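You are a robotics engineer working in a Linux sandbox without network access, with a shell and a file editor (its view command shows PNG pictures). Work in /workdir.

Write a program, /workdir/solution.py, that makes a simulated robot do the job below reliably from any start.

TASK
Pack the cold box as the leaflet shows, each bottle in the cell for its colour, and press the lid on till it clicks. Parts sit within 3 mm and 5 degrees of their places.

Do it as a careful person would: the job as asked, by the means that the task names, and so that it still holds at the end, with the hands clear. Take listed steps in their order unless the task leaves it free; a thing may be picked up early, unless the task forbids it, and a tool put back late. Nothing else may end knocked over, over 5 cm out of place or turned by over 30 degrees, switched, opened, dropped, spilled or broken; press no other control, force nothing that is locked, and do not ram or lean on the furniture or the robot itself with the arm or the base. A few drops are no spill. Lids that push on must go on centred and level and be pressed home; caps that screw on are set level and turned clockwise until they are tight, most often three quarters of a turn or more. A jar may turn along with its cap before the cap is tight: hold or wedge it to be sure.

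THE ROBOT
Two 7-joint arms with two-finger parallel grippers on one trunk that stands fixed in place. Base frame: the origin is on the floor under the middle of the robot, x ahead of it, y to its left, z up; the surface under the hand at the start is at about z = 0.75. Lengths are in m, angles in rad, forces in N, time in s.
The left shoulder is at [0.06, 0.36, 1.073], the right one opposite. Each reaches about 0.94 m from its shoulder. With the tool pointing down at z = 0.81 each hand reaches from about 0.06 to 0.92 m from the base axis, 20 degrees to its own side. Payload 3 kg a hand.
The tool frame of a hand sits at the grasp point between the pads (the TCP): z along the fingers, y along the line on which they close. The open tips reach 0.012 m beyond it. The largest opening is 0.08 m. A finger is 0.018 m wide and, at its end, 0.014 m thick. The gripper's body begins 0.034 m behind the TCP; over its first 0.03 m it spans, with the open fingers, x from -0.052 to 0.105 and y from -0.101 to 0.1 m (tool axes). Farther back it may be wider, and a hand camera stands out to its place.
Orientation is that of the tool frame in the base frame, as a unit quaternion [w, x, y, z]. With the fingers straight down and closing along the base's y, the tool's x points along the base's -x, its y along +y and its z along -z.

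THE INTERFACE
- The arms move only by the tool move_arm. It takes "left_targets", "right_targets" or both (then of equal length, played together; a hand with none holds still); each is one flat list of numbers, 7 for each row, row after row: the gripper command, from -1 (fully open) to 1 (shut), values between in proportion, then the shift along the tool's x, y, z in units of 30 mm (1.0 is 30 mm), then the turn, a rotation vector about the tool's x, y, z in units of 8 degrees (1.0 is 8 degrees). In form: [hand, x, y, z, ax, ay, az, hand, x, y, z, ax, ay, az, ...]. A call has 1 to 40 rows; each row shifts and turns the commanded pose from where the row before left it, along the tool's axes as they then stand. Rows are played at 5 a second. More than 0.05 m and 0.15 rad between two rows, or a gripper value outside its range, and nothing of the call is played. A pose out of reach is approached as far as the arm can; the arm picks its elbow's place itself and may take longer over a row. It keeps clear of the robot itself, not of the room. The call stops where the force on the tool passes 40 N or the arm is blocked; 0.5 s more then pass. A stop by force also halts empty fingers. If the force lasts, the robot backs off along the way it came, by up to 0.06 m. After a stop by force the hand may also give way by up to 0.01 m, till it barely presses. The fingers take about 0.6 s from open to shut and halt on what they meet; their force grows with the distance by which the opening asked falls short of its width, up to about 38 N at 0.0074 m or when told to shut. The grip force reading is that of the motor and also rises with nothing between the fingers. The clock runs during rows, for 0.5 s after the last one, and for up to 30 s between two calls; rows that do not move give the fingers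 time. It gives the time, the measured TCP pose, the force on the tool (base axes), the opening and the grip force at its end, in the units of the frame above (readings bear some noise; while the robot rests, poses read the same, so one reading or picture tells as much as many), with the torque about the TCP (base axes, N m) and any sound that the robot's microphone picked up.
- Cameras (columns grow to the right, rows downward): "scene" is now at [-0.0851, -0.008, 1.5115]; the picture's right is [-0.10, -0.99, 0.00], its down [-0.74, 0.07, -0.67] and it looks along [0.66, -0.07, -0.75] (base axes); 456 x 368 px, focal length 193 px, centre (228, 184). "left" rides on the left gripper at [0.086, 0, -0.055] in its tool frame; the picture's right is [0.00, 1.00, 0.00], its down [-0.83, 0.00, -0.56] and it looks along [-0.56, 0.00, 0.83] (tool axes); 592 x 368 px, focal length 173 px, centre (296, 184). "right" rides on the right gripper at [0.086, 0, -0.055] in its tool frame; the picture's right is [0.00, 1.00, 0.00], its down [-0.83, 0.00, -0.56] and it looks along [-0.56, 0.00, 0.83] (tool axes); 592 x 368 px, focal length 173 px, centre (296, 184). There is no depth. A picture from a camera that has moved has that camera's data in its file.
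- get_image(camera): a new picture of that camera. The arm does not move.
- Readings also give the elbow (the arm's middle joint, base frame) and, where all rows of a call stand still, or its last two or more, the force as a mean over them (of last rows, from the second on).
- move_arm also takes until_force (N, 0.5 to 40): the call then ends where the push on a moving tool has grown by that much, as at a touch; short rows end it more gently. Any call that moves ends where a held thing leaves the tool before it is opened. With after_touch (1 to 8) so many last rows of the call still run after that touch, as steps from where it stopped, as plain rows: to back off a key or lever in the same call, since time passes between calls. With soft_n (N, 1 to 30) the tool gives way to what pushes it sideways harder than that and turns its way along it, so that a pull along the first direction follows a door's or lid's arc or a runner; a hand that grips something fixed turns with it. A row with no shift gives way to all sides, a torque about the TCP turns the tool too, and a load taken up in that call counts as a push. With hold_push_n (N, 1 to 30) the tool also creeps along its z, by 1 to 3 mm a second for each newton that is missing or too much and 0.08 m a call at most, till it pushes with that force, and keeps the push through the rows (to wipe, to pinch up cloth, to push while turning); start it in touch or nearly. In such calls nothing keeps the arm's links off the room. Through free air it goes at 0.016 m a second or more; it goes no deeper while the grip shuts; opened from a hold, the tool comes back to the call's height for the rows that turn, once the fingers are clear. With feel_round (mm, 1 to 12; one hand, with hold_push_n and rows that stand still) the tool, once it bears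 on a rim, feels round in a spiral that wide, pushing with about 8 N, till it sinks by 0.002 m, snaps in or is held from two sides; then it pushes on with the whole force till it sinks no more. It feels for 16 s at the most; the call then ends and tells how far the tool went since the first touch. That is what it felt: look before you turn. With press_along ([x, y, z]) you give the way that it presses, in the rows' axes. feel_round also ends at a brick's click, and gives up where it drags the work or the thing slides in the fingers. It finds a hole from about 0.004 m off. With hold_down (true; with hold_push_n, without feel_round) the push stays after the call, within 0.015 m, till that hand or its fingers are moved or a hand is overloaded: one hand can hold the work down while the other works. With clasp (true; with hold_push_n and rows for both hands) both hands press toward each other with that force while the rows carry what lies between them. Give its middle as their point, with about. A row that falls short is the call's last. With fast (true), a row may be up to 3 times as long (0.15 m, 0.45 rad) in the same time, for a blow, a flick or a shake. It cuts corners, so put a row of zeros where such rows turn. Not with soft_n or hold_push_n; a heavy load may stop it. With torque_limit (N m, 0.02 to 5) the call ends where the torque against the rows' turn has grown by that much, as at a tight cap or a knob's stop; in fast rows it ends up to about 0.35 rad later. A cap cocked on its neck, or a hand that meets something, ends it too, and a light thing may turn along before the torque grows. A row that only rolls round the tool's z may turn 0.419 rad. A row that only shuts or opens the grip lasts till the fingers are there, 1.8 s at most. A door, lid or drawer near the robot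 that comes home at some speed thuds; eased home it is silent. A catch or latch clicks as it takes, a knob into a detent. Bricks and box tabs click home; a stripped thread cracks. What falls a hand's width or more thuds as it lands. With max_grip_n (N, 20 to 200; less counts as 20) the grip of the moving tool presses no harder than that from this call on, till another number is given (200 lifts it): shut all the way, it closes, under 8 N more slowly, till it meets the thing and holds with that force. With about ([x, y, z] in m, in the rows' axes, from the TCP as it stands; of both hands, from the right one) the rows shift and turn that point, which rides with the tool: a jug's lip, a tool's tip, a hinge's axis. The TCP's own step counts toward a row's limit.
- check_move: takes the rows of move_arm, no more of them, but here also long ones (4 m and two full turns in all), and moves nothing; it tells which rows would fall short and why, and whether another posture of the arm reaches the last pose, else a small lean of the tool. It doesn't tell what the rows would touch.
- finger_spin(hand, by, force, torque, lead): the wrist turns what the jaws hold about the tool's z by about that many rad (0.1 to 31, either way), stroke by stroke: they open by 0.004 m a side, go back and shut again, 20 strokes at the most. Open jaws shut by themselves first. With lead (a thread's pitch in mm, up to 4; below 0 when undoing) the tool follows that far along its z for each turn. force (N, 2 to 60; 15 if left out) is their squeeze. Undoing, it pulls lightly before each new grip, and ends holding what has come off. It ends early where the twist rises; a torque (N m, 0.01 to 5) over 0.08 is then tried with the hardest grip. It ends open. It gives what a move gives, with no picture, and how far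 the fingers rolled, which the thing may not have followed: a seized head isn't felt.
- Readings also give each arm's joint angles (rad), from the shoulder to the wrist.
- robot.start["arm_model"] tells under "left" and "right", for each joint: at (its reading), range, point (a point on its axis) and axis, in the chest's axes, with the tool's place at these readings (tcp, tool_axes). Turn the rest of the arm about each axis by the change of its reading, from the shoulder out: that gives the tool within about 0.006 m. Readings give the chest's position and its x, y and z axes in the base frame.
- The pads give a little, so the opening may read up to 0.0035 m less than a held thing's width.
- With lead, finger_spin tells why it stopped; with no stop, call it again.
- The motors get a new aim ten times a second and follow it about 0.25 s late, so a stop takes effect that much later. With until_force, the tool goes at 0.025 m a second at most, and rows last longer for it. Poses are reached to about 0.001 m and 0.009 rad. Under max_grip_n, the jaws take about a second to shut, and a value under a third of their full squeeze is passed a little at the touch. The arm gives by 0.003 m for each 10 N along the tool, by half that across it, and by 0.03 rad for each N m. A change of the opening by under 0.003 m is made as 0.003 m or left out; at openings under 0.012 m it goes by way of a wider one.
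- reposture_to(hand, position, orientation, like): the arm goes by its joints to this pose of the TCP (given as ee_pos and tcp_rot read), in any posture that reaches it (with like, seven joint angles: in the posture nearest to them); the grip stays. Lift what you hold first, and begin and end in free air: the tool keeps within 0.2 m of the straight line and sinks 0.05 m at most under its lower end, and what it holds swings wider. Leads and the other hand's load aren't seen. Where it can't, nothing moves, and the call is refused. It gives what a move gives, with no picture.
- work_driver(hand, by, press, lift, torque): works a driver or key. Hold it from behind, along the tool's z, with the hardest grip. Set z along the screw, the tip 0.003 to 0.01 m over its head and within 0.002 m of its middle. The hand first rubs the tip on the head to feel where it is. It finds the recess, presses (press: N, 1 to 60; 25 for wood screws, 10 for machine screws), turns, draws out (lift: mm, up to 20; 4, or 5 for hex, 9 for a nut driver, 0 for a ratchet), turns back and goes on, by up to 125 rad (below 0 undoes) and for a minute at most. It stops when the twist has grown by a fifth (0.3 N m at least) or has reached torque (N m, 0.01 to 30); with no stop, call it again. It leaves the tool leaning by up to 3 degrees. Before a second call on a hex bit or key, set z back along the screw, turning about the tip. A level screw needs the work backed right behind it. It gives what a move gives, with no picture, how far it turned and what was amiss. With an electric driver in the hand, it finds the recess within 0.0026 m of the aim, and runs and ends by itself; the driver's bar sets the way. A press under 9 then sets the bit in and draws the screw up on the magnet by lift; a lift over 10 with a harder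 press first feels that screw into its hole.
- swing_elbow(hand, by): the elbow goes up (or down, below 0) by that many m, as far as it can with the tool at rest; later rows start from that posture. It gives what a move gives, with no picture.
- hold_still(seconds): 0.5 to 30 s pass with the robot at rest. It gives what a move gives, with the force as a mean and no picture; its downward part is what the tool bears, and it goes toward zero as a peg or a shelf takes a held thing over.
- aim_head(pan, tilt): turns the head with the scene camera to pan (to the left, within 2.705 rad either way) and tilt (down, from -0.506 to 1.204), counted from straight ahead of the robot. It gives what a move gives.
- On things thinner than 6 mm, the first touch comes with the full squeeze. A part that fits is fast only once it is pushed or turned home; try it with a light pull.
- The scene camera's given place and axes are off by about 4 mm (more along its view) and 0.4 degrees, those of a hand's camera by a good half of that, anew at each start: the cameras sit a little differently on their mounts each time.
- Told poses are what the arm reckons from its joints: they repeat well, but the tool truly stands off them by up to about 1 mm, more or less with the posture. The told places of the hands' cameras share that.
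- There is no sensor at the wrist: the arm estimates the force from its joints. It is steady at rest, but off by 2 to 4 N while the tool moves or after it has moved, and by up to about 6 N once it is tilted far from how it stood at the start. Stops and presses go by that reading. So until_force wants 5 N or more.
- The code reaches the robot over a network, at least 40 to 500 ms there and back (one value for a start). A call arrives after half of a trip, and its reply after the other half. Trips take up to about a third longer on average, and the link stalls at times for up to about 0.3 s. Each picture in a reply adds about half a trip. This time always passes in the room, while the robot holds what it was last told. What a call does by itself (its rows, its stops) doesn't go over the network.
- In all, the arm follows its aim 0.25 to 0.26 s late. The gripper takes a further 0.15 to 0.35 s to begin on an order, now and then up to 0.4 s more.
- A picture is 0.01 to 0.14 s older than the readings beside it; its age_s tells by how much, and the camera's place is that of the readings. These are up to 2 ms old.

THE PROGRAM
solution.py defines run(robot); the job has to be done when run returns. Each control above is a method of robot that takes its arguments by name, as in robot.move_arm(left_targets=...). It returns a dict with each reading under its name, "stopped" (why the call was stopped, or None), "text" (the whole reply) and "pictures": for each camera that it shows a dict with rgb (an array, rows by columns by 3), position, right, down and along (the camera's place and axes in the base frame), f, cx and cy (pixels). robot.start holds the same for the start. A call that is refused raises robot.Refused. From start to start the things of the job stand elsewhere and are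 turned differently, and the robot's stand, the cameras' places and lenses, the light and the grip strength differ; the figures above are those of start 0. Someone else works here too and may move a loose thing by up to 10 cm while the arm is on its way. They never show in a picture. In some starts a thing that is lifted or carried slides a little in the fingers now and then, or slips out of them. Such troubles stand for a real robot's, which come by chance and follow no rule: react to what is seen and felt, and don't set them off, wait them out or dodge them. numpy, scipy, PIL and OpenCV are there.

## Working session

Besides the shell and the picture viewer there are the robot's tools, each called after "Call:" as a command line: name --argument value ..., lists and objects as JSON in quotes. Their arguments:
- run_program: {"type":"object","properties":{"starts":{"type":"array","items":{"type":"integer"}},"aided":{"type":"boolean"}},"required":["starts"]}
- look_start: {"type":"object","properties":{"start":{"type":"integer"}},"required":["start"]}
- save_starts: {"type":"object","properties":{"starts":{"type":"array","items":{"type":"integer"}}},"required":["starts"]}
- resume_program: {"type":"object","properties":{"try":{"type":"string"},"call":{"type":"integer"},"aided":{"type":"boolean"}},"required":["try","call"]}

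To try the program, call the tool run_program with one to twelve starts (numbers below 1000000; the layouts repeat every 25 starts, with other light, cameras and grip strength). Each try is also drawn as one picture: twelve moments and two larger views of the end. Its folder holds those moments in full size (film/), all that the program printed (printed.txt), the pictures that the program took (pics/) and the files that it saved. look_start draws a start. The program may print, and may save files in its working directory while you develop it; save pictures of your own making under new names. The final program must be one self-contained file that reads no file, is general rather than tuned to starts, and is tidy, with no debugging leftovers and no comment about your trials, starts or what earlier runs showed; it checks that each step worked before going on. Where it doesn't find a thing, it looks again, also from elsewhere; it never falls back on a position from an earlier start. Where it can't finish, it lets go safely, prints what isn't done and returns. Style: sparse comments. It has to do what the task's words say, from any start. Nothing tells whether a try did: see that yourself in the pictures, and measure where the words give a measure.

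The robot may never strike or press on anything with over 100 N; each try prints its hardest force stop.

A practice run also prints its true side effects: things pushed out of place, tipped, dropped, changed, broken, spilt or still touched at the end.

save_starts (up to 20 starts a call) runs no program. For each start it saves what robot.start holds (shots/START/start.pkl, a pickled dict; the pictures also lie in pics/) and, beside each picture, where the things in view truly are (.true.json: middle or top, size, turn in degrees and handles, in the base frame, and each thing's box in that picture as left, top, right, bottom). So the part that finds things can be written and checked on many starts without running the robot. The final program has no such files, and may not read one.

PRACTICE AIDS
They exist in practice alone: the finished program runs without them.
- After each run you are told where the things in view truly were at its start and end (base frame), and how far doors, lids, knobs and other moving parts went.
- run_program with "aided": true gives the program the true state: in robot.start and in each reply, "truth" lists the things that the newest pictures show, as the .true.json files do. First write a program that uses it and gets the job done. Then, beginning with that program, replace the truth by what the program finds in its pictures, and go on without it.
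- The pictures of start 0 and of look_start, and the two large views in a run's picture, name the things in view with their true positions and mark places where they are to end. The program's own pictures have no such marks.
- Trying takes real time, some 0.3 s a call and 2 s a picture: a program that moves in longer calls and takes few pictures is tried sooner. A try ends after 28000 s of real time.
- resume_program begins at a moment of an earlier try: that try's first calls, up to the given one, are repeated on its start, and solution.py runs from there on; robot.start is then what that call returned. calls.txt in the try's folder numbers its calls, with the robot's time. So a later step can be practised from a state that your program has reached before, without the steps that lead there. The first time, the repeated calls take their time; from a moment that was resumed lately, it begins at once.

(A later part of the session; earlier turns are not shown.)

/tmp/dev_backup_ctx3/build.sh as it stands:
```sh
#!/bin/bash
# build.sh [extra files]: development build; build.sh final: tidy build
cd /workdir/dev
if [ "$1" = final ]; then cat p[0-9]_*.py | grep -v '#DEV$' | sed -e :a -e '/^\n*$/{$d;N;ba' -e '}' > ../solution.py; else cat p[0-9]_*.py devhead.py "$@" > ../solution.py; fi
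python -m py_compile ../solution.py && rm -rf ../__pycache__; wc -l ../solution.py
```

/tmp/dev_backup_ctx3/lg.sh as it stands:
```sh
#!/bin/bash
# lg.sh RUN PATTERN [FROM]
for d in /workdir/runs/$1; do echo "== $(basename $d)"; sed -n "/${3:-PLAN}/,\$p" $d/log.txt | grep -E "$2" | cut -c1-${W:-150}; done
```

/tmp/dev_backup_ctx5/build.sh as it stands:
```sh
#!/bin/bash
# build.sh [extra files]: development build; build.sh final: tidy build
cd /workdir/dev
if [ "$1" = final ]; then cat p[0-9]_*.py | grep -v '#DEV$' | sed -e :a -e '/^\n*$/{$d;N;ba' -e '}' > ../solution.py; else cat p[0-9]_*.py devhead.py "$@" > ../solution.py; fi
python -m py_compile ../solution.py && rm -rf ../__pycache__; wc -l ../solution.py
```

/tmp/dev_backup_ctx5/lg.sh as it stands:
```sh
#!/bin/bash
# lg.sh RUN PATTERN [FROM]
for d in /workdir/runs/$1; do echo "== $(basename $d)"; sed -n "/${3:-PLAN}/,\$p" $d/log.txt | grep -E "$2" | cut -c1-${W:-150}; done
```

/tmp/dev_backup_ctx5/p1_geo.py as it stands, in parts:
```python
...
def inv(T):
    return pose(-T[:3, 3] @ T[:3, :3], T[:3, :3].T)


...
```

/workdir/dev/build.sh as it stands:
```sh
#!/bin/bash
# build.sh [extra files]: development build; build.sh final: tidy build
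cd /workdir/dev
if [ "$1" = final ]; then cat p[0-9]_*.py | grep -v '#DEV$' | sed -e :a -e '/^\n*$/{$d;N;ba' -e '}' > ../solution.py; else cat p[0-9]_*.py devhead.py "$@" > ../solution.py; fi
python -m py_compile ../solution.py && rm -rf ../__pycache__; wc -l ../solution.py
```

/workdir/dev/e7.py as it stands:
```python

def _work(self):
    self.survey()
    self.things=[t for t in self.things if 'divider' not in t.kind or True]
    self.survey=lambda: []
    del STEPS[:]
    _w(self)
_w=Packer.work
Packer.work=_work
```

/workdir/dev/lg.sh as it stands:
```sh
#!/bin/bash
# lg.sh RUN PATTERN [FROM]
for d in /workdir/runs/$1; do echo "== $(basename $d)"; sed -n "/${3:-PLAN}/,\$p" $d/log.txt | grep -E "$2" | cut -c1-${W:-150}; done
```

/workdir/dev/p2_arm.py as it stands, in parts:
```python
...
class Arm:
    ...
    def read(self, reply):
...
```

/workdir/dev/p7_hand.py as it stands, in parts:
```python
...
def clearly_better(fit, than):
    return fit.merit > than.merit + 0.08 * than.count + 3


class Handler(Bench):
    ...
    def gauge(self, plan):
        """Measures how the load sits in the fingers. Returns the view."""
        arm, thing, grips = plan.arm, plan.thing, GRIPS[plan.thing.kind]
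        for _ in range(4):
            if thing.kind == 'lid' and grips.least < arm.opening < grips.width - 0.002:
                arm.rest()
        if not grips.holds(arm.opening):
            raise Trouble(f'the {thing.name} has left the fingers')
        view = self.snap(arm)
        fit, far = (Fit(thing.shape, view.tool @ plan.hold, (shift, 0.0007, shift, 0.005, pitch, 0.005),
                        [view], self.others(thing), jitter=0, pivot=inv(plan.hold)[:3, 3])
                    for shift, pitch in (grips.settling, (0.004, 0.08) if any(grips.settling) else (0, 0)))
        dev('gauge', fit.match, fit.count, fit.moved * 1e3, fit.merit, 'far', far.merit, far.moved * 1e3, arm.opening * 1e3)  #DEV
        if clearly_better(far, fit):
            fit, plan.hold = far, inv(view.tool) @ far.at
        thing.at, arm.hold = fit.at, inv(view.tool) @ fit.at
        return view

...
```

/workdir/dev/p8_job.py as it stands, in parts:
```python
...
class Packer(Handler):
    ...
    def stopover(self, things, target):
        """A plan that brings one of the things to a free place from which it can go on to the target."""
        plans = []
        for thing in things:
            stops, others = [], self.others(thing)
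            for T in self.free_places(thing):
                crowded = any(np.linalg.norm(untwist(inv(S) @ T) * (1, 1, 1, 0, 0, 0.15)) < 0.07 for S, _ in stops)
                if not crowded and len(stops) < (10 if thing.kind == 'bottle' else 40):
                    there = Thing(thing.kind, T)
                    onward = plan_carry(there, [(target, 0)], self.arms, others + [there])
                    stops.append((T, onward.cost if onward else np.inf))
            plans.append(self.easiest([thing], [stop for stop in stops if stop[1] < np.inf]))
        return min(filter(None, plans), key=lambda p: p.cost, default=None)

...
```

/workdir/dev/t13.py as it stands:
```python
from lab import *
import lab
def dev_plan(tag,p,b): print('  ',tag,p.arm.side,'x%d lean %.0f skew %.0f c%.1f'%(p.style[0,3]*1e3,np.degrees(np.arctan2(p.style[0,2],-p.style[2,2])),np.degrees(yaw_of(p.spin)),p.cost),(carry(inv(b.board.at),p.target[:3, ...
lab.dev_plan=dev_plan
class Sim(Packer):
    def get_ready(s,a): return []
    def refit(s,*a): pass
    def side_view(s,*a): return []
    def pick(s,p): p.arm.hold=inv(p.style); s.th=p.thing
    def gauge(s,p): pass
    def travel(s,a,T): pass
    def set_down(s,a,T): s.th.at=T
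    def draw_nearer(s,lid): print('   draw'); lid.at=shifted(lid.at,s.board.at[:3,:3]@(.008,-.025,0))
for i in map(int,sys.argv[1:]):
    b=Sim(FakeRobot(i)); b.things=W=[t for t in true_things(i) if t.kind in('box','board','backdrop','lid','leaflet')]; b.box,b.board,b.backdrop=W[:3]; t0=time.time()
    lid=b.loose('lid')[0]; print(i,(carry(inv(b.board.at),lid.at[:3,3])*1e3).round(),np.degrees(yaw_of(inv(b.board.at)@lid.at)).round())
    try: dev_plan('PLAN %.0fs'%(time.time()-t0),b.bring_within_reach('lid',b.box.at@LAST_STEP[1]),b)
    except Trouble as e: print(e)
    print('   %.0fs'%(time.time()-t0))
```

```bash
cd /workdir/dev; sed -i 's/stops.append((T, onward.cost if onward else np.inf))/stops.append((T, onward.cost + 2 * np.linalg.norm(T[:3, 3] - thing.at[:3, 3]) if onward else np.inf))/' p8_job.py; python t13.py 2 5 11 6; ./build.sh e7.py
```

```text
2 [-306.  -88.    0.] 40.0
   draw
   draw
   PLAN 0s left x0 lean -40 skew -34 c5.0 [0. 0.]
   17s
5 [-317.   -5.    0.] 12.0
   STAGE left x15 lean -40 skew -34 c6.2 [-245. -160.]
   PLAN 0s left x0 lean 0 skew 0 c0.3 [0. 0.]
   7s
11 [-319.  -63.    0.] -159.0
   draw
   STAGE left x0 lean -40 skew 146 c5.8 [-245. -160.]
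   PLAN 0s left x0 lean 10 skew 180 c0.7 [0. 0.]
   14s
6 [-270.  -62.    0.] 90.0
   STAGE left x-28 lean 30 skew 0 c4.2 [350.  15.]
   PLAN 0s right x0 lean 0 skew 180 c0.3 [0. 0.]
   5s
1939 ../solution.py
```

Call:
run_program --starts '[27,30,36]' --aided true

```text
start 27: the program ran to its end; ended at 154 s after 78 calls; force stops 0; side effects: none; picture: runs/020_start27/film.png
truly, at the start (base frame, m): long divider middle [0.743, 0.148, 0.787], turned -135.0 degrees; short divider middle [0.749, 0.233, 0.787], turned -135.0 degrees; short divider middle [0.658, 0.142, 0.787], turned -135.0 degrees; ice pack middle [0.54, -0.023, 0.802], turned -135.0 degrees; ice pack middle [0.483, -0.08, 0.802], turned -135.0 degrees; pink yoghurt bottle middle [0.667, -0.201, 0.805], turned 78.0 degrees; yellow yoghurt bottle middle [0.586, -0.136, 0.805], turned -133.0 degrees; green yoghurt bottle middle [0.408, -0.087, 0.805], turned 170.0 degrees; yellow yoghurt bottle middle [0.734, -0.148, 0.805], turned 36.0 degrees; green yoghurt bottle middle [0.599, -0.274, 0.805], turned -135.0 degrees; pink yoghurt bottle middle [0.624, -0.059, 0.805], turned 39.0 degrees; temperature logger middle [0.61, 0.033, 0.803], turned -135.0 degrees; cold box lid middle [0.964, 0.318, 0.795], turned -95.0 degrees; cold box leaflet middle [0.736, -0.375, 0.883], turned -135.0 degrees
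truly, at the end (base frame, m): long divider middle [0.743, 0.148, 0.787], turned -135.0 degrees; short divider middle [0.747, 0.231, 0.787], turned -135.0 degrees; short divider middle [0.658, 0.142, 0.787], turned -135.0 degrees; ice pack middle [0.54, -0.023, 0.802], turned -135.0 degrees; ice pack middle [0.483, -0.08, 0.802], turned -135.0 degrees; pink yoghurt bottle middle [0.667, -0.201, 0.805], turned 78.0 degrees; yellow yoghurt bottle middle [0.586, -0.136, 0.805], turned -133.0 degrees; green yoghurt bottle middle [0.408, -0.087, 0.805], turned 170.0 degrees; yellow yoghurt bottle middle [0.734, -0.148, 0.805], turned 36.0 degrees; green yoghurt bottle middle [0.599, -0.274, 0.805], turned -135.0 degrees; pink yoghurt bottle middle [0.624, -0.059, 0.805], turned 39.0 degrees; temperature logger middle [0.61, 0.033, 0.803], turned -135.0 degrees; cold box lid middle [0.81, 0.039, 0.869], turned -135.0 degrees
The box is packed and shut.

start 30: the program ran to its end; ended at 163 s after 76 calls; force stops 1, the hardest at 40 N; side effects: none; picture: runs/020_start30/film.png
truly, at the start (base frame, m): long divider middle [0.672, 0.219, 0.787], turned -135.0 degrees; short divider middle [0.679, 0.304, 0.787], turned -135.0 degrees; short divider middle [0.587, 0.212, 0.787], turned -135.0 degrees; ice pack middle [0.469, 0.047, 0.802], turned -135.0 degrees; ice pack middle [0.412, -0.009, 0.802], turned -135.0 degrees; pink yoghurt bottle middle [0.573, -0.114, 0.805], turned -135.0 degrees; yellow yoghurt bottle middle [0.449, -0.148, 0.805], turned -171.0 degrees; green yoghurt bottle middle [0.491, 0.151, 0.805], turned 46.0 degrees; yellow yoghurt bottle middle [0.668, -0.153, 0.796], turned -128.0 degrees; green yoghurt bottle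 middle [0.495, -0.243, 0.796], turned -128.0 degrees; pink yoghurt bottle middle [0.518, -0.059, 0.805], turned -135.0 degrees; temperature logger middle [0.539, 0.104, 0.803], turned -135.0 degrees; cold box lid middle [0.96, 0.338, 0.795], turned -123.0 degrees; cold box leaflet middle [0.659, -0.303, 0.883], turned -135.0 degrees; packing board middle [0.695, 0.154, 0.767], turned -135.0 degrees; cold box middle [0.739, 0.11, 0.801], turned -135.0 degrees
truly, at the end (base frame, m): long divider middle [0.672, 0.219, 0.787], turned -135.0 degrees; short divider middle [0.679, 0.304, 0.787], turned -135.0 degrees; short divider middle [0.587, 0.212, 0.787], turned -135.0 degrees; ice pack middle [0.469, 0.047, 0.802], turned -135.0 degrees; ice pack middle [0.412, -0.009, 0.802], turned -135.0 degrees; pink yoghurt bottle middle [0.574, -0.114, 0.805], turned -135.0 degrees; yellow yoghurt bottle middle [0.449, -0.148, 0.805], turned -171.0 degrees; green yoghurt bottle middle [0.491, 0.151, 0.805], turned 46.0 degrees; yellow yoghurt bottle middle [0.668, -0.153, 0.796], turned -128.0 degrees; green yoghurt bottle middle [0.495, -0.243, 0.796], turned -128.0 degrees; pink yoghurt bottle middle [0.518, -0.059, 0.805], turned -135.0 degrees; temperature logger middle [0.54, 0.104, 0.803], turned -135.0 degrees; cold box lid middle [0.74, 0.11, 0.869], turned -135.0 degrees
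The box is packed and shut.

start 36: the program ran to its end; ended at 131 s after 57 calls; force stops 0; side effects: none; picture: runs/020_start36/film.png
truly, at the start (base frame, m): long divider middle [0.708, 0.113, 0.787], turned -135.0 degrees; short divider middle [0.714, 0.198, 0.787], turned -135.0 degrees; short divider middle [0.622, 0.106, 0.787], turned -135.0 degrees; ice pack middle [0.504, -0.059, 0.802], turned -135.0 degrees; ice pack middle [0.448, -0.115, 0.802], turned -135.0 degrees; pink yoghurt bottle middle [0.605, -0.247, 0.805], turned -172.0 degrees; yellow yoghurt bottle middle [0.366, -0.137, 0.805], turned -17.0 degrees; green yoghurt bottle middle [0.6, -0.126, 0.805], turned -33.0 degrees; yellow yoghurt bottle middle [0.662, -0.167, 0.805], turned -135.0 degrees; green yoghurt bottle middle [0.532, -0.353, 0.796], turned -70.0 degrees; pink yoghurt bottle middle [0.566, -0.18, 0.805], turned 130.0 degrees; temperature logger middle [0.575, -0.002, 0.803], turned -135.0 degrees; cold box lid middle [0.955, 0.274, 0.795], turned 66.0 degrees; cold box leaflet middle [0.694, -0.408, 0.883], turned -135.0 degrees; packing board middle [0.73, 0.048, 0.767], turned -135.0 degrees; cold box middle [0.774, 0.004, 0.801], turned -135.0 degrees
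truly, at the end (base frame, m): long divider middle [0.708, 0.113, 0.787], turned -135.0 degrees; short divider middle [0.714, 0.198, 0.787], turned -135.0 degrees; short divider middle [0.622, 0.106, 0.787], turned -135.0 degrees; ice pack middle [0.504, -0.059, 0.802], turned -135.0 degrees; ice pack middle [0.448, -0.115, 0.802], turned -135.0 degrees; pink yoghurt bottle middle [0.605, -0.247, 0.805], turned -172.0 degrees; yellow yoghurt bottle middle [0.366, -0.137, 0.805], turned -17.0 degrees; green yoghurt bottle middle [0.6, -0.126, 0.805], turned -33.0 degrees; yellow yoghurt bottle middle [0.662, -0.167, 0.805], turned -135.0 degrees; green yoghurt bottle middle [0.532, -0.353, 0.796], turned -70.0 degrees; pink yoghurt bottle middle [0.566, -0.18, 0.805], turned 130.0 degrees; temperature logger middle [0.575, -0.002, 0.803], turned -135.0 degrees; cold box lid middle [0.774, 0.002, 0.869], turned 45.0 degrees; cold box leaflet middle [0.694, -0.408, 0.883], turned -135.0 degrees
The box is packed and shut.
```

```bash
cd /workdir/dev; W=190 ./lg.sh '020*' '.' ' lid 0' | grep -vE 'calib|refit|KEY|SOUND' | cut -c1-150 | head -90
```

```text
== 020_start27
 41.8 #28 v12 lid 0.934 [-304.5 -87.5 0.2] 39.7
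 50.1 #30 v13 DRAW [19.9 -37.0 64.7] 25.8 [-4.1 -59.9 0.0]
 55.4 #32 v13 touch [0.2 0.3 2.1] [0.0 1.8 -0.2]
 61.2 #33 v13 drawn [-37.7 42.6 -9.9] [5.7 -4.9 7.3]
 66.3 #39 v16 lid 0.961 [-309.7 -135.1 0.5] 40
 73.5 #41 v17 DRAW [39.9 -37.1 64.7] 25.8 [39.9 -2.0 0.0]
 79.3 #43 v17 touch [-0.4 -0.4 1.1] [0.0 0.9 2.3]
 83.7 #44 v17 drawn [-29.2 -27.9 -9.7] [4.0 1.3 6.6]
 88.7 #50 v20 lid 0.965 [-278.2 -132.9 0.7] 39.7
 88.7 #50 v20 PLAN lid left [-15.0 0.0 68.0] lean -40 skew -34 drop 0 cost 5.21 from [-278.2 -132.9 0.7] tilt 0.111 to [2.9 -0.4 74.3]
111.3 #59 v23 shut 14.3 38.2 [-15.4 0.1 67.4]
116.2 #62 v24 gauge 0.957 199 [-5.1 -1.3 -0.4 -1.8 -1.7 -1.2] 121 far 133 [-5.2 -1.3 -0.5 -1.8 -1.9 -1.2] 25
117.2 #64 v25 gauge 0.961 199 [-4.8 -1.3 0.5 -2.2 -4.9 -1.3] 123 far 134 [-4.9 -1.3 0.4 -2.2 -5.4 -1.3] 25.5
117.2 #64 v25    true [0.0 0.0 23.0] tilt 0 span 2 boxerr [1.6 -0.8 0.7 0.6 0.7 -3.4]
135.5 #70 v25 down [-0.6 0.6 1.8] [0.9 1.1 -0.6] True
135.5 #71 v26 gauge 0.959 199 [-4.9 -1.3 0.4 -2.3 -4.6 -0.8] 122 far 134 [-5.0 -1.3 0.3 -2.4 -5.3 -0.7] 25.5
135.5 #71 v26 slope -0.927 [-0.6 0.6 1.7]
135.5 #71 v26    true [0.0 1.4 1.0] tilt 0 span 0 boxerr [1.6 -0.8 0.7 0.6 0.7 -3.4]
141.2 #72 v26 press [-1.0 2.1 2.5] snap
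148.9 #77 v28 check lid 0.944 432 [-0.4 0.6 0.2 5.7 2.2 2.5] [0.2 0.2 0.3 1.4 1.3 1.0] 1
148.9 #77 v28    true [0.0 0.0 0.0] tilt 0 span 0 boxerr [1.6 -0.8 0.7 0.6 0.7 -3.4]
148.9 #77 v28 DONE
== 020_start30
 48.9 #28 v12 lid 0.917 [-319.9 -4.2 0.1] 12.3
 48.9 #28 v12 STAGE lid left [15.0 0.0 68.0] lean -40 skew -34 drop 0 cost 6.38 from [-319.9 -4.2 0.1] tilt 0.546 to [-245.0 -160.0 0.0]
 70.8 #35 v14 shut 15.2 24.3 [14.1 -0.1 69.2]
 89.3 #43 v15 gauge 0.358 261 [0.8 1.2 0.1 2.6 0.2 -2.6] -2.99 far 7.82 [-2.8 0.0 1.7 1.5 37.1 7.9] 15.2
 94.8 #45 v15 set 0.974 [1.2 0.6 -0.6]
 98.1 #47 v15 PLAN lid left [0.0 0.0 68.0] lean 0 skew 180 drop 0 cost 0.26 from [-245.0 -160.0 0.0] tilt 0.0308 to [-1.5 0.4 74.2]
118.7 #56 v18 shut 16.3 29.7 [0.6 -0.6 70.1]
125.3 #60 v19 gauge 0.962 187 [-0.5 0.0 0.3 -4.8 3.0 1.4] 126 far 126 [-0.6 0.0 0.3 -4.8 3.0 1.4] 25.3
126.5 #62 v20 gauge 0.957 187 [-0.6 0.1 0.3 -4.6 2.6 1.7] 125 far 126 [-0.6 0.1 0.3 -4.6 2.6 1.7] 25.4
126.5 #62 v20    true [-0.7 -0.7 25.0] tilt 0 span 1 boxerr [-0.2 0.1 0.1 1.6 0.8 3.5]
145.2 #68 v20 down [0.1 0.2 1.7] [0.9 -0.3 6.4] False
145.2 #69 v21 gauge 0.939 187 [-0.6 0.0 0.3 -4.4 2.5 1.7] 119 far 120 [-0.7 0.0 0.4 -4.4 2.5 1.7] 25.4
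145.2 #69 v21 slope -1.27 [0.0 0.2 1.7]
145.2 #69 v21    true [0.0 0.0 1.0] tilt 0 span 0 boxerr [-0.2 0.1 0.1 1.6 0.8 3.5]
151.3 #70 v21 STOP stopped in row 27 (left hand): the force on the tool passed its limit at 40 N (the readings are from after the stop); the commanded
151.3 #70 v21 press [-2.4 0.0 4.3] snap
158.6 #75 v23 check lid 0.898 495 [1.0 -1.4 0.8 -4.0 -1.8 -0.7] [0.3 0.2 0.2 1.2 1.0 0.8] 1
158.6 #75 v23    true [0.0 0.0 -0.0] tilt 0 span 0 boxerr [0.5 -0.6 0.1 1.6 0.8 3.5]
158.6 #75 v23 DONE
== 020_start36
 54.0 #28 v12 lid 0.974 [-318.0 -63.7 0.0] 20.7
 54.0 #28 v12 PLAN lid left [28.0 0.0 68.0] lean -48 skew -34 drop 0 cost 6.91 from [-318.0 -63.7 0.0] tilt 0.46 to [0.6 -0.2 74.2]
 81.1 #37 v15 shut 14.8 35.3 [28.1 0.2 68.9]
 87.8 #41 v16 gauge 0.738 288 [-1.1 0.1 0.2 2.4 2.7 3.1] 125 far 199 [-10.8 0.0 0.0 1.2 3.3 2.7] 25.6
 89.6 #43 v17 gauge 0.944 302 [-0.0 -0.0 -0.1 -0.1 0.4 0.0] 199 far 197 [0.5 -0.0 0.1 0.2 1.6 -0.1] 25.6
 89.6 #43 v17    true [1.4 0.0 23.0] tilt 0 span 1 boxerr [0.2 -0.0 0.2 6.0 -1.7 3.1]
110.1 #49 v17 down [-0.2 0.3 1.9] [-0.7 1.3 1.7] True
110.1 #50 v18 gauge 0.945 302 [-0.0 -0.1 -0.0 -0.4 -0.1 0.0] 199 far 199 [-0.0 -0.1 -0.0 -0.4 -0.1 0.1] 25.6
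110.1 #50 v18 slope -4.17 [-0.1 0.3 2.0]
110.1 #50 v18    true [-0.7 0.7 1.0] tilt 0 span 1 boxerr [-1.3 -0.0 0.2 6.0 -1.7 3.1]
116.5 #51 v18 press [-0.9 2.7 4.2] snap
126.0 #56 v20 check lid 0.945 470 [1.2 1.3 0.4 -0.1 2.4 -2.0] [0.3 0.2 0.3 1.3 1.2 0.9] 1
126.0 #56 v20    true [-0.0 0.0 0.0] tilt 0 span 0 boxerr [-1.3 -1.5 0.2 6.0 -1.7 3.1]
126.0 #56 v20 DONE
```

```bash
cd /workdir/dev; python - <<'E'
s=open('p7_hand.py').read()
s=s.replace('''        if clearly_better(far, fit):
            fit, plan.hold = far, inv(view.tool) @ far.at
        thing.at, arm.hold = fit.at, inv(view.tool) @ fit.at
''','''        if clearly_better(far, fit) and far.match > 0.5:
            fit, plan.hold = far, inv(view.tool) @ far.at
        arm.hold = inv(view.tool) @ fit.at if fit.match > 0.5 else plan.hold
        thing.at = view.tool @ arm.hold
''')
open('p7_hand.py','w').write(s)
E
./build.sh
```

```text
1931 ../solution.py
```

Call:
run_program --starts '[25,29,31,33,34,39,26,35]' --aided true

```text
start 25: the program ran to its end; ended at 735 s after 395 calls; force stops 0; side effects: none; picture: runs/021_start25/film.png
truly, at the start (base frame, m): long divider middle [0.672, 0.148, 0.787], turned -135.0 degrees; short divider middle [0.679, 0.233, 0.787], turned -135.0 degrees; short divider middle [0.587, 0.142, 0.787], turned -135.0 degrees; ice pack middle [0.469, -0.023, 0.802], turned -135.0 degrees; ice pack middle [0.412, -0.08, 0.802], turned -135.0 degrees; pink yoghurt bottle middle [0.531, -0.285, 0.805], turned 46.0 degrees; yellow yoghurt bottle middle [0.392, -0.272, 0.771], turned -47.0 degrees; green yoghurt bottle middle [0.621, -0.109, 0.805], turned -3.0 degrees; yellow yoghurt bottle middle [0.62, -0.269, 0.796], turned -132.0 degrees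; green yoghurt bottle middle [0.417, -0.336, 0.796], turned 30.0 degrees; pink yoghurt bottle middle [0.518, -0.129, 0.805], turned -135.0 degrees; temperature logger middle [0.54, 0.033, 0.803], turned -135.0 degrees; cold box lid middle [0.953, 0.33, 0.795], turned 4.0 degrees; cold box leaflet middle [0.659, -0.373, 0.883], turned -135.0 degrees; packing board middle [0.695, 0.083, 0.767], turned -135.0 degrees; cold box middle [0.739, 0.039, 0.801], turned -135.0 degrees
truly, at the end (base frame, m): long divider middle [0.738, 0.04, 0.803], turned -135.0 degrees; short divider middle [0.755, 0.058, 0.803], turned 135.0 degrees; short divider middle [0.721, 0.023, 0.803], turned 135.0 degrees; ice pack middle [0.814, 0.117, 0.818], turned -135.0 degrees; ice pack middle [0.664, -0.035, 0.818], turned -135.0 degrees; pink yoghurt bottle middle [0.564, -0.314, 0.793], turned 42.0 degrees; yellow yoghurt bottle middle [0.392, -0.272, 0.771], turned -47.0 degrees; green yoghurt bottle middle [0.604, -0.072, 0.805], turned 21.0 degrees; yellow yoghurt bottle middle [0.759, 0.021, 0.821], turned -89.0 degrees; green yoghurt bottle middle [0.417, -0.336, 0.796], turned 30.0 degrees; pink yoghurt bottle middle [0.794, 0.058, 0.821], turned -132.0 degrees; temperature logger middle [0.659, -0.003, 0.819], turned -135.0 degrees; cold box lid middle [0.953, 0.33, 0.795], turned 4.0 degrees; cold box leaflet middle [0.66, -0.374, 0.883], turned -135.0 degrees
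Trying again: the left hand did not get through (stopped in row 3 (left hand): the held thing left the tool; the commanded pose is now the measured one).
Trying again: the fingers did not get down to the yellow bottle.
Trying again: the fingers did not get down to the yellow bottle.
Trying again: the right hand did not get through (out of reach).
Trying again: the right hand did not get through (stopped in row 20 (right hand): the held thing left the tool; the commanded pose is now the measured one).
Trying again: the right hand did not get through (stopped in row 4 (right hand): the held thing left the tool; the commanded pose is now the measured one).
Trying again: the right hand did not get through (out of reach).
Trying again: the right hand did not get through (out of reach).
Trying again: the right hand did not get through (stopped in row 5 (right hand): the held thing left the tool; the commanded pose is now the measured one).
Trying again: the green bottle did not come up.
Trying again: the right hand did not get through (out of reach).
Stopped: the right hand did not get through (out of reach). Not done: green bottle, yellow bottle, green bottle, pink bottle, lid.

start 29: the program ran to its end; ended at 841 s after 378 calls; force stops 1, the hardest at 42 N; side effects: none; picture: runs/021_start29/film.png
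truly, at the start (base frame, m): long divider middle [0.371, 0.53, 0.787], turned -90.0 degrees; short divider middle [0.315, 0.595, 0.787], turned -90.0 degrees; short divider middle [0.315, 0.465, 0.787], turned -90.0 degrees; ice pack middle [0.348, 0.265, 0.802], turned -90.0 degrees; ice pack middle [0.348, 0.185, 0.802], turned -90.0 degrees; pink yoghurt bottle middle [0.569, 0.236, 0.805], turned 55.0 degrees; yellow yoghurt bottle middle [0.455, 0.043, 0.771], turned 178.0 degrees; green yoghurt bottle middle [0.397, 0.047, 0.771], turned 2.0 degrees; yellow yoghurt bottle middle [0.536, 0.3, 0.805], turned -90.0 degrees; green yoghurt bottle middle [0.544, 0.042, 0.771], turned -1.0 degrees; pink yoghurt bottle middle [0.289, 0.125, 0.805], turned 95.0 degrees; temperature logger middle [0.358, 0.355, 0.803], turned -90.0 degrees; cold box lid middle [0.447, 0.816, 0.795], turned 171.0 degrees; cold box leaflet middle [0.73, 0.152, 0.883], turned -90.0 degrees; cold box middle [0.495, 0.5, 0.801], turned -90.0 degrees; packing board middle [0.433, 0.5, 0.767], turned -90.0 degrees
truly, at the end (base frame, m): short divider middle [0.495, 0.473, 0.803], turned -171.0 degrees; ice pack middle [0.495, 0.393, 0.818], turned -90.0 degrees; ice pack middle [0.495, 0.607, 0.818], turned -90.0 degrees; pink yoghurt bottle middle [0.521, 0.554, 0.821], turned 82.0 degrees; yellow yoghurt bottle middle [0.467, 0.553, 0.821], turned 53.0 degrees; green yoghurt bottle middle [0.471, 0.493, 0.821], turned -89.0 degrees; yellow yoghurt bottle middle [0.524, 0.501, 0.821], turned -46.0 degrees; green yoghurt bottle middle [0.521, 0.449, 0.821], turned -51.0 degrees; pink yoghurt bottle middle [0.472, 0.445, 0.821], turned -176.0 degrees; cold box lid middle [0.388,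 0.627, 0.841], turned -120.0 degrees; cold box middle [0.496, 0.499, 0.801], turned -90.0 degrees; packing board middle [0.433, 0.5, 0.767], turned -90.0 degrees; woven sack middle [0.792, 0.605, 1.122]
Trying again: the fingers did not get down to the yellow bottle.
Trying again: the left hand did not get through (stopped in row 16 (left hand): the force on the tool passed its limit at 42 N (the readings are from after the stop); the commanded pose is now the measured one).
Trying again: the lid is not where it was.
Trying again: the lid is not where it was.
Trying again: the lid is not where it was.
Trying again: the lid is not where it was.
Trying again: the lid is not where it was.
Stopped: the lid is not where it was. Not done: lid.

start 31: the program ran to its end; ended at 508 s after 272 calls; force stops 0; side effects: none; picture: runs/021_start31/film.png
truly, at the start (base frame, m): long divider middle [0.708, 0.042, 0.787], turned -135.0 degrees; short divider middle [0.714, 0.127, 0.787], turned -135.0 degrees; short divider middle [0.622, 0.035, 0.787], turned -135.0 degrees; ice pack middle [0.504, -0.129, 0.802], turned -135.0 degrees; ice pack middle [0.448, -0.186, 0.802], turned -135.0 degrees; pink yoghurt bottle middle [0.609, -0.291, 0.805], turned -135.0 degrees; yellow yoghurt bottle middle [0.457, -0.286, 0.805], turned 127.0 degrees; green yoghurt bottle middle [0.614, -0.16, 0.805], turned 169.0 degrees; yellow yoghurt bottle middle [0.662, -0.237, 0.805], turned -135.0 degrees; green yoghurt bottle middle [0.707, -0.337, 0.793], turned -133.0 degrees; pink yoghurt bottle middle [0.559, -0.244, 0.805], turned -17.0 degrees; temperature logger middle [0.575, -0.073, 0.803], turned -135.0 degrees; cold box lid middle [0.921, 0.168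, 0.795], turned -45.0 degrees; packing board middle [0.73, -0.023, 0.767], turned -135.0 degrees; cold box middle [0.774, -0.067, 0.801], turned -135.0 degrees; cold box leaflet middle [0.702, -0.494, 0.883], turned -135.0 degrees
truly, at the end (base frame, m): long divider middle [0.775, -0.068, 0.803], turned -135.0 degrees; short divider middle [0.757, -0.086, 0.803], turned 135.0 degrees; short divider middle [0.792, -0.051, 0.803], turned 136.0 degrees; ice pack middle [0.851, 0.009, 0.818], turned 45.0 degrees; ice pack middle [0.7, -0.144, 0.818], turned -135.0 degrees; pink yoghurt bottle middle [0.829, -0.051, 0.821], turned 150.0 degrees; yellow yoghurt bottle middle [0.794, -0.014, 0.821], turned 157.0 degrees; green yoghurt bottle middle [0.758, -0.123, 0.821], turned 169.0 degrees; yellow yoghurt bottle middle [0.794, -0.086, 0.821], turned -135.0 degrees; green yoghurt bottle middle [0.707, -0.337, 0.793], turned -133.0 degrees; pink yoghurt bottle middle [0.559, -0.244, 0.805], turned -17.0 degrees; temperature logger middle [0.696, -0.11, 0.819], turned -119.0 degrees; cold box lid middle [0.921, 0.168, 0.795], turned -45.0 degrees; cold box leaflet middle [0.702, -0.494, 0.883], turned -135.0 degrees
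Trying again: no grip on the green bottle.
Trying again: no grip on the green bottle.
Trying again: no grip on the green bottle.
Trying again: no grip on the green bottle.
Trying again: no grip on the green bottle.
Trying again: no grip on the green bottle.
Stopped: no grip on the green bottle. Not done: green bottle, pink bottle, lid.

start 33: the program ran to its end; ended at 562 s after 268 calls; force stops 0; side effects: none; picture: runs/021_start33/film.png
truly, at the start (base frame, m): long divider middle [0.672, 0.148, 0.787], turned -135.0 degrees; short divider middle [0.679, 0.233, 0.787], turned -135.0 degrees; short divider middle [0.587, 0.142, 0.787], turned -135.0 degrees; ice pack middle [0.469, -0.023, 0.802], turned -135.0 degrees; ice pack middle [0.412, -0.08, 0.802], turned -135.0 degrees; pink yoghurt bottle middle [0.524, -0.261, 0.805], turned 16.0 degrees; yellow yoghurt bottle middle [0.369, -0.252, 0.771], turned -46.0 degrees; green yoghurt bottle middle [0.495, -0.123, 0.805], turned 65.0 degrees; yellow yoghurt bottle middle [0.686, -0.197, 0.794], turned -31.0 degrees; green yoghurt bottle middle [0.46, -0.306, 0.796], turned -145.0 degrees; pink yoghurt bottle middle [0.552, -0.19, 0.805], turned 151.0 degrees; temperature logger middle [0.54, 0.033, 0.803], turned -135.0 degrees; cold box lid middle [0.904, 0.325, 0.795], turned 5.0 degrees; cold box leaflet middle [0.659, -0.374, 0.883], turned -135.0 degrees; packing board middle [0.695, 0.083, 0.767], turned -135.0 degrees; cold box middle [0.739, 0.039, 0.801], turned -135.0 degrees
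truly, at the end (base frame, m): long divider middle [0.738, 0.04, 0.803], turned -135.0 degrees; short divider middle [0.755, 0.058, 0.803], turned 135.0 degrees; short divider middle [0.721, 0.023, 0.803], turned 135.0 degrees; ice pack middle [0.814, 0.117, 0.818], turned -135.0 degrees; ice pack middle [0.663, -0.035, 0.818], turned -135.0 degrees; pink yoghurt bottle middle [0.524, -0.261, 0.805], turned 16.0 degrees; yellow yoghurt bottle middle [0.757, 0.022, 0.821], turned 177.0 degrees; green yoghurt bottle middle [0.721, -0.014, 0.821], turned 65.0 degrees; yellow yoghurt bottle middle [0.686, -0.197, 0.794], turned -31.0 degrees; green yoghurt bottle middle [0.46, -0.306, 0.796], turned -145.0 degrees; pink yoghurt bottle middle [0.792, 0.057, 0.821], turned 165.0 degrees; temperature logger middle [0.659, -0.003, 0.819], turned -135.0 degrees; cold box lid middle [0.904, 0.325, 0.795], turned 5.0 degrees; cold box leaflet middle [0.659, -0.374, 0.883], turned -135.0 degrees
Trying again: no grip on the yellow bottle.
Trying again: no grip on the yellow bottle.
Trying again: no grip on the yellow bottle.
Trying again: no grip on the yellow bottle.
Trying again: no grip on the yellow bottle.
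Trying again: no grip on the yellow bottle.
Stopped: no grip on the yellow bottle. Not done: yellow bottle, green bottle, pink bottle, lid.

start 34: the program ran to its end; ended at 664 s after 314 calls; force stops 0; side effects: none; picture: runs/021_start34/film.png
truly, at the start (base frame, m): long divider middle [0.672, 0.148, 0.787], turned -135.0 degrees; short divider middle [0.679, 0.233, 0.787], turned -135.0 degrees; short divider middle [0.587, 0.141, 0.787], turned -135.0 degrees; ice pack middle [0.469, -0.023, 0.802], turned -135.0 degrees; ice pack middle [0.412, -0.08, 0.802], turned -135.0 degrees; pink yoghurt bottle middle [0.573, -0.185, 0.805], turned -135.0 degrees; yellow yoghurt bottle middle [0.357, -0.24, 0.771], turned -46.0 degrees; green yoghurt bottle middle [0.359, -0.126, 0.805], turned 82.0 degrees; yellow yoghurt bottle middle [0.626, -0.132, 0.805], turned -135.0 degrees; green yoghurt bottle middle [0.481, -0.305, 0.796], turned -81.0 degrees; pink yoghurt bottle middle [0.535, -0.102, 0.805], turned -34.0 degrees; temperature logger middle [0.54, 0.033, 0.803], turned -135.0 degrees; cold box lid middle [0.892, 0.325, 0.795], turned -160.0 degrees; cold box leaflet middle [0.659, -0.373, 0.883], turned -135.0 degrees; packing board middle [0.695, 0.083, 0.767], turned -135.0 degrees; cold box middle [0.739, 0.039, 0.801], turned -135.0 degrees
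truly, at the end (base frame, m): cold box lid middle [0.739, 0.038, 0.869], turned -135.0 degrees; cold box leaflet middle [0.659, -0.373, 0.883], turned -135.0 degrees
Trying again: the left hand did not get through (stopped in row 12 (left hand): the held thing left the tool; the commanded pose is now the measured one).
The box is packed and shut.

start 39: the program ran to its end; ended at 621 s after 309 calls; force stops 0; side effects: none; picture: runs/021_start39/film.png
truly, at the start (base frame, m): long divider middle [0.708, 0.042, 0.787], turned -135.0 degrees; short divider middle [0.714, 0.127, 0.787], turned -135.0 degrees; short divider middle [0.622, 0.035, 0.787], turned -135.0 degrees; ice pack middle [0.504, -0.129, 0.802], turned -135.0 degrees; ice pack middle [0.448, -0.186, 0.802], turned -135.0 degrees; pink yoghurt bottle middle [0.609, -0.291, 0.805], turned -135.0 degrees; yellow yoghurt bottle middle [0.389, -0.338, 0.771], turned -45.0 degrees; green yoghurt bottle middle [0.614, -0.17, 0.805], turned -99.0 degrees; yellow yoghurt bottle middle [0.682, -0.228, 0.805], turned -132.0 degrees; green yoghurt bottle middle [0.54, -0.37, 0.805], turned 138.0 degrees; pink yoghurt bottle middle [0.509, -0.253, 0.805], turned 126.0 degrees; temperature logger middle [0.575, -0.073, 0.803], turned -135.0 degrees; cold box lid middle [0.948, 0.177, 0.795], turned -12.0 degrees; cold box leaflet middle [0.724, -0.51, 0.883], turned -137.0 degrees; cold box middle [0.774, -0.067, 0.801], turned -135.0 degrees; packing board middle [0.73, -0.023, 0.767], turned -135.0 degrees
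truly, at the end (base frame, m): ice pack middle [0.851, 0.009, 0.818], turned 45.0 degrees; ice pack middle [0.701, -0.143, 0.818], turned -135.0 degrees; pink yoghurt bottle middle [0.831, -0.05, 0.821], turned 150.0 degrees; yellow yoghurt bottle middle [0.793, -0.013, 0.821], turned -21.0 degrees; green yoghurt bottle middle [0.761, -0.122, 0.821], turned -99.0 degrees; yellow yoghurt bottle middle [0.795, -0.085, 0.821], turned -132.0 degrees; green yoghurt bottle middle [0.759, -0.05, 0.821], turned 137.0 degrees; pink yoghurt bottle middle [0.723, -0.085, 0.821], turned 111.0 degrees; cold box lid middle [0.95, 0.177, 0.795], turned -12.0 degrees; cold box middle [0.775, -0.067, 0.801], turned -135.0 degrees; packing board middle [0.73, -0.023, 0.767], turned -135.0 degrees; cold box leaflet middle [0.724, -0.51, 0.883], turned -137.0 degrees; woven sack middle [1.058, -0.202, 1.122]
Trying again: something is in the way of the lid.
Trying again: something is in the way of the lid.
Trying again: something is in the way of the lid.
Trying again: something is in the way of the lid.
Trying again: something is in the way of the lid.
Trying again: something is in the way of the lid.
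Stopped: something is in the way of the lid. Not done: lid.

start 26: the program ran to its end; ended at 906 s after 601 calls; force stops 2, the hardest at 44 N; side effects: none; picture: runs/021_start26/film.png
truly, at the start (base frame, m): long divider middle [0.421, 0.48, 0.787], turned -90.0 degrees; short divider middle [0.365, 0.545, 0.787], turned -90.0 degrees; short divider middle [0.365, 0.415, 0.787], turned -90.0 degrees; ice pack middle [0.398, 0.215, 0.802], turned -90.0 degrees; ice pack middle [0.398, 0.135, 0.802], turned -90.0 degrees; pink yoghurt bottle middle [0.603, 0.009, 0.796], turned -171.0 degrees; yellow yoghurt bottle middle [0.569, 0.172, 0.805], turned 2.0 degrees; green yoghurt bottle middle [0.493, 0.198, 0.805], turned -84.0 degrees; yellow yoghurt bottle middle [0.586, 0.25, 0.805], turned -90.0 degrees; green yoghurt bottle middle [0.586, 0.1, 0.805], turned -90.0 degrees; pink yoghurt bottle middle [0.419, 0.062, 0.805], turned 99.0 degrees; temperature logger middle [0.408, 0.305, 0.803], turned -90.0 degrees; cold box lid middle [0.468, 0.782, 0.795], turned 94.0 degrees; cold box middle [0.545, 0.45, 0.801], turned -90.0 degrees; packing board middle [0.483, 0.45, 0.767], turned -90.0 degrees; cold box leaflet middle [0.78, 0.102, 0.883], turned -90.0 degrees
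truly, at the end (base frame, m): ice pack middle [0.575, 0.177, 0.818], turned -92.0 degrees; ice pack middle [0.583, 0.389, 0.818], turned -92.0 degrees; pink yoghurt bottle middle [0.602, 0.337, 0.821], turned -136.0 degrees; yellow yoghurt bottle middle [0.551, 0.336, 0.821], turned 27.0 degrees; green yoghurt bottle middle [0.553, 0.278, 0.821], turned -25.0 degrees; yellow yoghurt bottle middle [0.602, 0.287, 0.821], turned -30.0 degrees; green yoghurt bottle middle [0.604, 0.236, 0.821], turned -17.0 degrees; pink yoghurt bottle middle [0.553, 0.229, 0.821], turned -173.0 degrees; cold box lid middle [0.475, 0.743, 0.792], turned 93.0 degrees; woven sack middle [0.842, 0.555, 1.122]
Trying again: the lid does not go in.
Trying again: the lid does not go in.
Trying again: the lid does not go in.
Trying again: something is in the way of the lid.
Trying again: something is in the way of the lid.
Trying again: something is in the way of the lid.
Stopped: something is in the way of the lid. Not done: lid.

start 35: the program ran to its end; ended at 811 s after 433 calls; force stops 1, the hardest at 40 N; side effects: none; picture: runs/021_start35/film.png
truly, at the start (base frame, m): long divider middle [0.521, 0.18, 0.787], turned -90.0 degrees; short divider middle [0.465, 0.245, 0.787], turned -90.0 degrees; short divider middle [0.465, 0.115, 0.787], turned -90.0 degrees; ice pack middle [0.498, -0.085, 0.802], turned -90.0 degrees; ice pack middle [0.498, -0.165, 0.802], turned -90.0 degrees; pink yoghurt bottle middle [0.686, -0.125, 0.805], turned -90.0 degrees; yellow yoghurt bottle middle [0.455, -0.319, 0.771], turned -179.0 degrees; green yoghurt bottle middle [0.608, -0.05, 0.805], turned -90.0 degrees; yellow yoghurt bottle middle [0.686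, -0.05, 0.805], turned -90.0 degrees; green yoghurt bottle middle [0.701, -0.33, 0.796], turned 42.0 degrees; pink yoghurt bottle middle [0.661, -0.209, 0.805], turned -179.0 degrees; temperature logger middle [0.508, 0.005, 0.803], turned -90.0 degrees; cold box lid middle [0.639, 0.458, 0.795], turned 104.0 degrees; cold box leaflet middle [0.861, -0.201, 0.883], turned -89.0 degrees; cold box middle [0.645, 0.15, 0.801], turned -90.0 degrees; woven sack middle [0.942, 0.255, 1.122]
truly, at the end (base frame, m): long divider middle [0.632, 0.003, 0.803], turned -94.0 degrees; ice pack middle [0.641, 0.11, 0.818], turned -94.0 degrees; ice pack middle [0.625, -0.102, 0.818], turned -94.0 degrees; pink yoghurt bottle middle [0.662, 0.056, 0.821], turned -84.0 degrees; yellow yoghurt bottle middle [0.614, 0.06, 0.821], turned -13.0 degrees; green yoghurt bottle middle [0.654, -0.052, 0.821], turned -76.0 degrees; yellow yoghurt bottle middle [0.655, -0.005, 0.821], turned -113.0 degrees; green yoghurt bottle middle [0.608, 0.012, 0.821], turned 91.0 degrees; pink yoghurt bottle middle [0.603, -0.044, 0.821], turned -152.0 degrees; temperature logger middle [0.599, -0.079, 0.819], turned -49.0 degrees; cold box lid middle [0.637, 0.48, 0.792], turned 104.0 degrees
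Trying again: the left hand did not get through (out of reach).
Trying again: the left hand did not get through (stopped in row 34 (left hand): the force on the tool passed its limit at 40 N (the readings are from after the stop); the commanded pose is now the measured one).
Trying again: the left hand did not get through (out of reach).
Trying again: the lid does not go in.
Trying again: something is in the way of the lid.
Trying again: the left hand did not get through (out of reach).
Stopped: the left hand did not get through (out of reach). Not done: lid.
```

```bash
cd /workdir/dev; W=170 ./lg.sh '021*' 'TROUBLE|FAILED|CRASH|DONE|STAGE|DRAW|STOP|SOUND' board
```

```text
== 021_start25
325.0 #167 v45 STOP stopped in row 3 (left hand): the held thing left the tool; the commanded pose is now the measured one
325.0 #167 v45 TROUBLE the left hand did not get through (stopped in row 3 (left hand): the held thing left the tool; the commanded pose is now the measured one)
392.6 #202 v54 TROUBLE the fingers did not get down to the yellow bottle
401.1 #210 v58 STAGE yellow bottle right [0.0 0.0 86.5] lean 63 skew 0 drop 0 cost 3.23 from [299.6 103.9 3.8] tilt 43.2 to [315.0 -55.0 0.0]
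414.4 #215 v59 TROUBLE the fingers did not get down to the yellow bottle
423.3 #223 v63 STAGE yellow bottle right [0.0 0.0 86.5] lean -81 skew 180 drop 0 cost 3.59 from [299.5 104.5 4.4] tilt 43.5 to [315.0 -55.0 0.0]
450.0 #230 v64 TROUBLE the right hand did not get through (out of reach)
455.9 #233 v65 STOP stopped in row 20 (right hand): the held thing left the tool; the commanded pose is now the measured one
455.9 #233 v65 TROUBLE the right hand did not get through (stopped in row 20 (right hand): the held thing left the tool; the commanded pose is now the measured one)
525.5 #269 v74 STOP stopped in row 4 (right hand): the held thing left the tool; the commanded pose is now the measured one
525.5 #269 v74 TROUBLE the right hand did not get through (stopped in row 4 (right hand): the held thing left the tool; the commanded pose is now the measured one)
557.1 #288 v79 TROUBLE the right hand did not get through (out of reach)
593.5 #309 v85 TROUBLE the right hand did not get through (out of reach)
627.1 #330 v91 STOP stopped in row 5 (right hand): the held thing left the tool; the commanded pose is now the measured one
627.1 #330 v91 SOUND heard thud
627.1 #330 v91 TROUBLE the right hand did not get through (stopped in row 5 (right hand): the held thing left the tool; the commanded pose is now the measured one)
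655.2 #348 v96 STOP stopped in row 4 (right hand): the held thing left the tool; the commanded pose is now the measured one
655.2 #348 v96 TROUBLE the green bottle did not come up
685.7 #367 v101 TROUBLE the right hand did not get through (out of reach)
721.0 #388 v107 TROUBLE the right hand did not get through (out of reach)
721.0 #388 v107 FAILED the right hand did not get through (out of reach)
== 021_start26
531.6 #336 v81 TROUBLE the lid does not go in
753.8 #466 v100 STOP stopped in row 24 (left hand): the force on the tool passed its limit at 40 N (the readings are from after the stop); the commanded pose is now the m
754.7 #467 v100 TROUBLE the lid does not go in
815.9 #514 v110 STOP stopped in row 2 (left hand): the force on the tool passed its limit at 44 N (the readings are from after the stop); the commanded pose is now the me
867.1 #572 v119 TROUBLE the lid does not go in
875.1 #577 v120 TROUBLE something is in the way of the lid
881.0 #582 v121 TROUBLE something is in the way of the lid
886.6 #587 v122 TROUBLE something is in the way of the lid
892.8 #592 v123 TROUBLE something is in the way of the lid
892.8 #592 v123 FAILED something is in the way of the lid
== 021_start29
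416.7 #196 v53 STAGE green bottle left [0.0 0.0 86.5] lean 63 skew 0 drop 0 cost 2.78 from [407.1 -97.7 13.3] tilt 90.7 to [315.0 -55.0 -0.0]
459.4 #213 v56 TROUBLE the fingers did not get down to the yellow bottle
472.2 #221 v60 STAGE yellow bottle left [0.0 0.0 86.5] lean 54 skew 0 drop 0 cost 2.57 from [411.2 -37.8 13.0] tilt 90.8 to [350.0 50.0 0.0]
614.7 #289 v77 STOP stopped in row 16 (left hand): the force on the tool passed its limit at 42 N (the readings are from after the stop); the commanded pose is now the me
614.7 #289 v77 TROUBLE the left hand did not get through (stopped in row 16 (left hand): the force on the tool passed its limit at 42 N (the readings are from after the s
655.0 #307 v84 TROUBLE the lid is not where it was
692.0 #321 v91 TROUBLE the lid is not where it was
726.7 #335 v98 TROUBLE the lid is not where it was
763.2 #349 v105 TROUBLE the lid is not where it was
799.8 #363 v112 TROUBLE the lid is not where it was
836.3 #377 v119 TROUBLE the lid is not where it was
836.3 #377 v119 FAILED the lid is not where it was
== 021_start31
428.2 #222 v60 TROUBLE no grip on the green bottle
445.5 #231 v64 TROUBLE no grip on the green bottle
457.1 #239 v68 TROUBLE no grip on the green bottle
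468.6 #247 v72 TROUBLE no grip on the green bottle
479.8 #255 v76 TROUBLE no grip on the green bottle
491.3 #263 v80 TROUBLE no grip on the green bottle
502.8 #271 v84 TROUBLE no grip on the green bottle
502.8 #271 v84 FAILED no grip on the green bottle
== 021_start33
368.6 #175 v48 STAGE yellow bottle left [0.0 0.0 86.5] lean -90 skew 180 drop 0 cost 4.31 from [422.3 -54.8 13.0] tilt 90.6 to [350.0 -55.0 0.0]
470.2 #219 v58 TROUBLE no grip on the yellow bottle
485.1 #227 v62 TROUBLE no grip on the yellow bottle
498.9 #235 v66 TROUBLE no grip on the yellow bottle
512.7 #243 v70 TROUBLE no grip on the yellow bottle
526.8 #251 v74 TROUBLE no grip on the yellow bottle
540.9 #259 v78 TROUBLE no grip on the yellow bottle
554.9 #267 v82 TROUBLE no grip on the yellow bottle
554.9 #267 v82 FAILED no grip on the yellow bottle
== 021_start34
434.9 #205 v56 STAGE yellow bottle left [0.0 0.0 86.5] lean -90 skew 180 drop 0 cost 4.2 from [421.1 -71.9 12.8] tilt 90.6 to [350.0 -90.0 0.0]
578.8 #274 v73 STOP stopped in row 12 (left hand): the held thing left the tool; the commanded pose is now the measured one
578.8 #274 v73 TROUBLE the left hand did not get through (stopped in row 12 (left hand): the held thing left the tool; the commanded pose is now the measured one)
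650.6 #308 v83 SOUND heard snap
658.2 #313 v85 DONE
== 021_start35
559.5 #267 v71 TROUBLE the left hand did not get through (out of reach)
605.8 #288 v77 STOP stopped in row 34 (left hand): the force on the tool passed its limit at 40 N (the readings are from after the stop); the commanded pose is now the me
605.8 #288 v77 TROUBLE the left hand did not get through (stopped in row 34 (left hand): the force on the tool passed its limit at 40 N (the readings are from after the s
614.3 #291 v78 TROUBLE the left hand did not get through (out of reach)
743.1 #397 v97 TROUBLE the lid does not go in
752.7 #402 v98 TROUBLE something is in the way of the lid
792.7 #423 v104 TROUBLE the left hand did not get through (out of reach)
797.3 #426 v105 TROUBLE the left hand did not get through (out of reach)
797.3 #426 v105 FAILED the left hand did not get through (out of reach)
== 021_start39
508.2 #252 v68 STAGE lid left [-28.0 0.0 68.0] lean 30 skew 0 drop 0 cost 4.32 from [-296.8 -50.7 0.8] tilt 0.28 to [350.0 15.0 0.0]
555.2 #270 v71 TROUBLE something is in the way of the lid
569.8 #275 v72 TROUBLE something is in the way of the lid
576.6 #280 v73 TROUBLE something is in the way of the lid
583.5 #285 v74 TROUBLE something is in the way of the lid
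590.8 #290 v75 TROUBLE something is in the way of the lid
597.7 #295 v76 TROUBLE something is in the way of the lid
604.7 #300 v77 TROUBLE something is in the way of the lid
604.7 #300 v77 FAILED something is in the way of the lid
```

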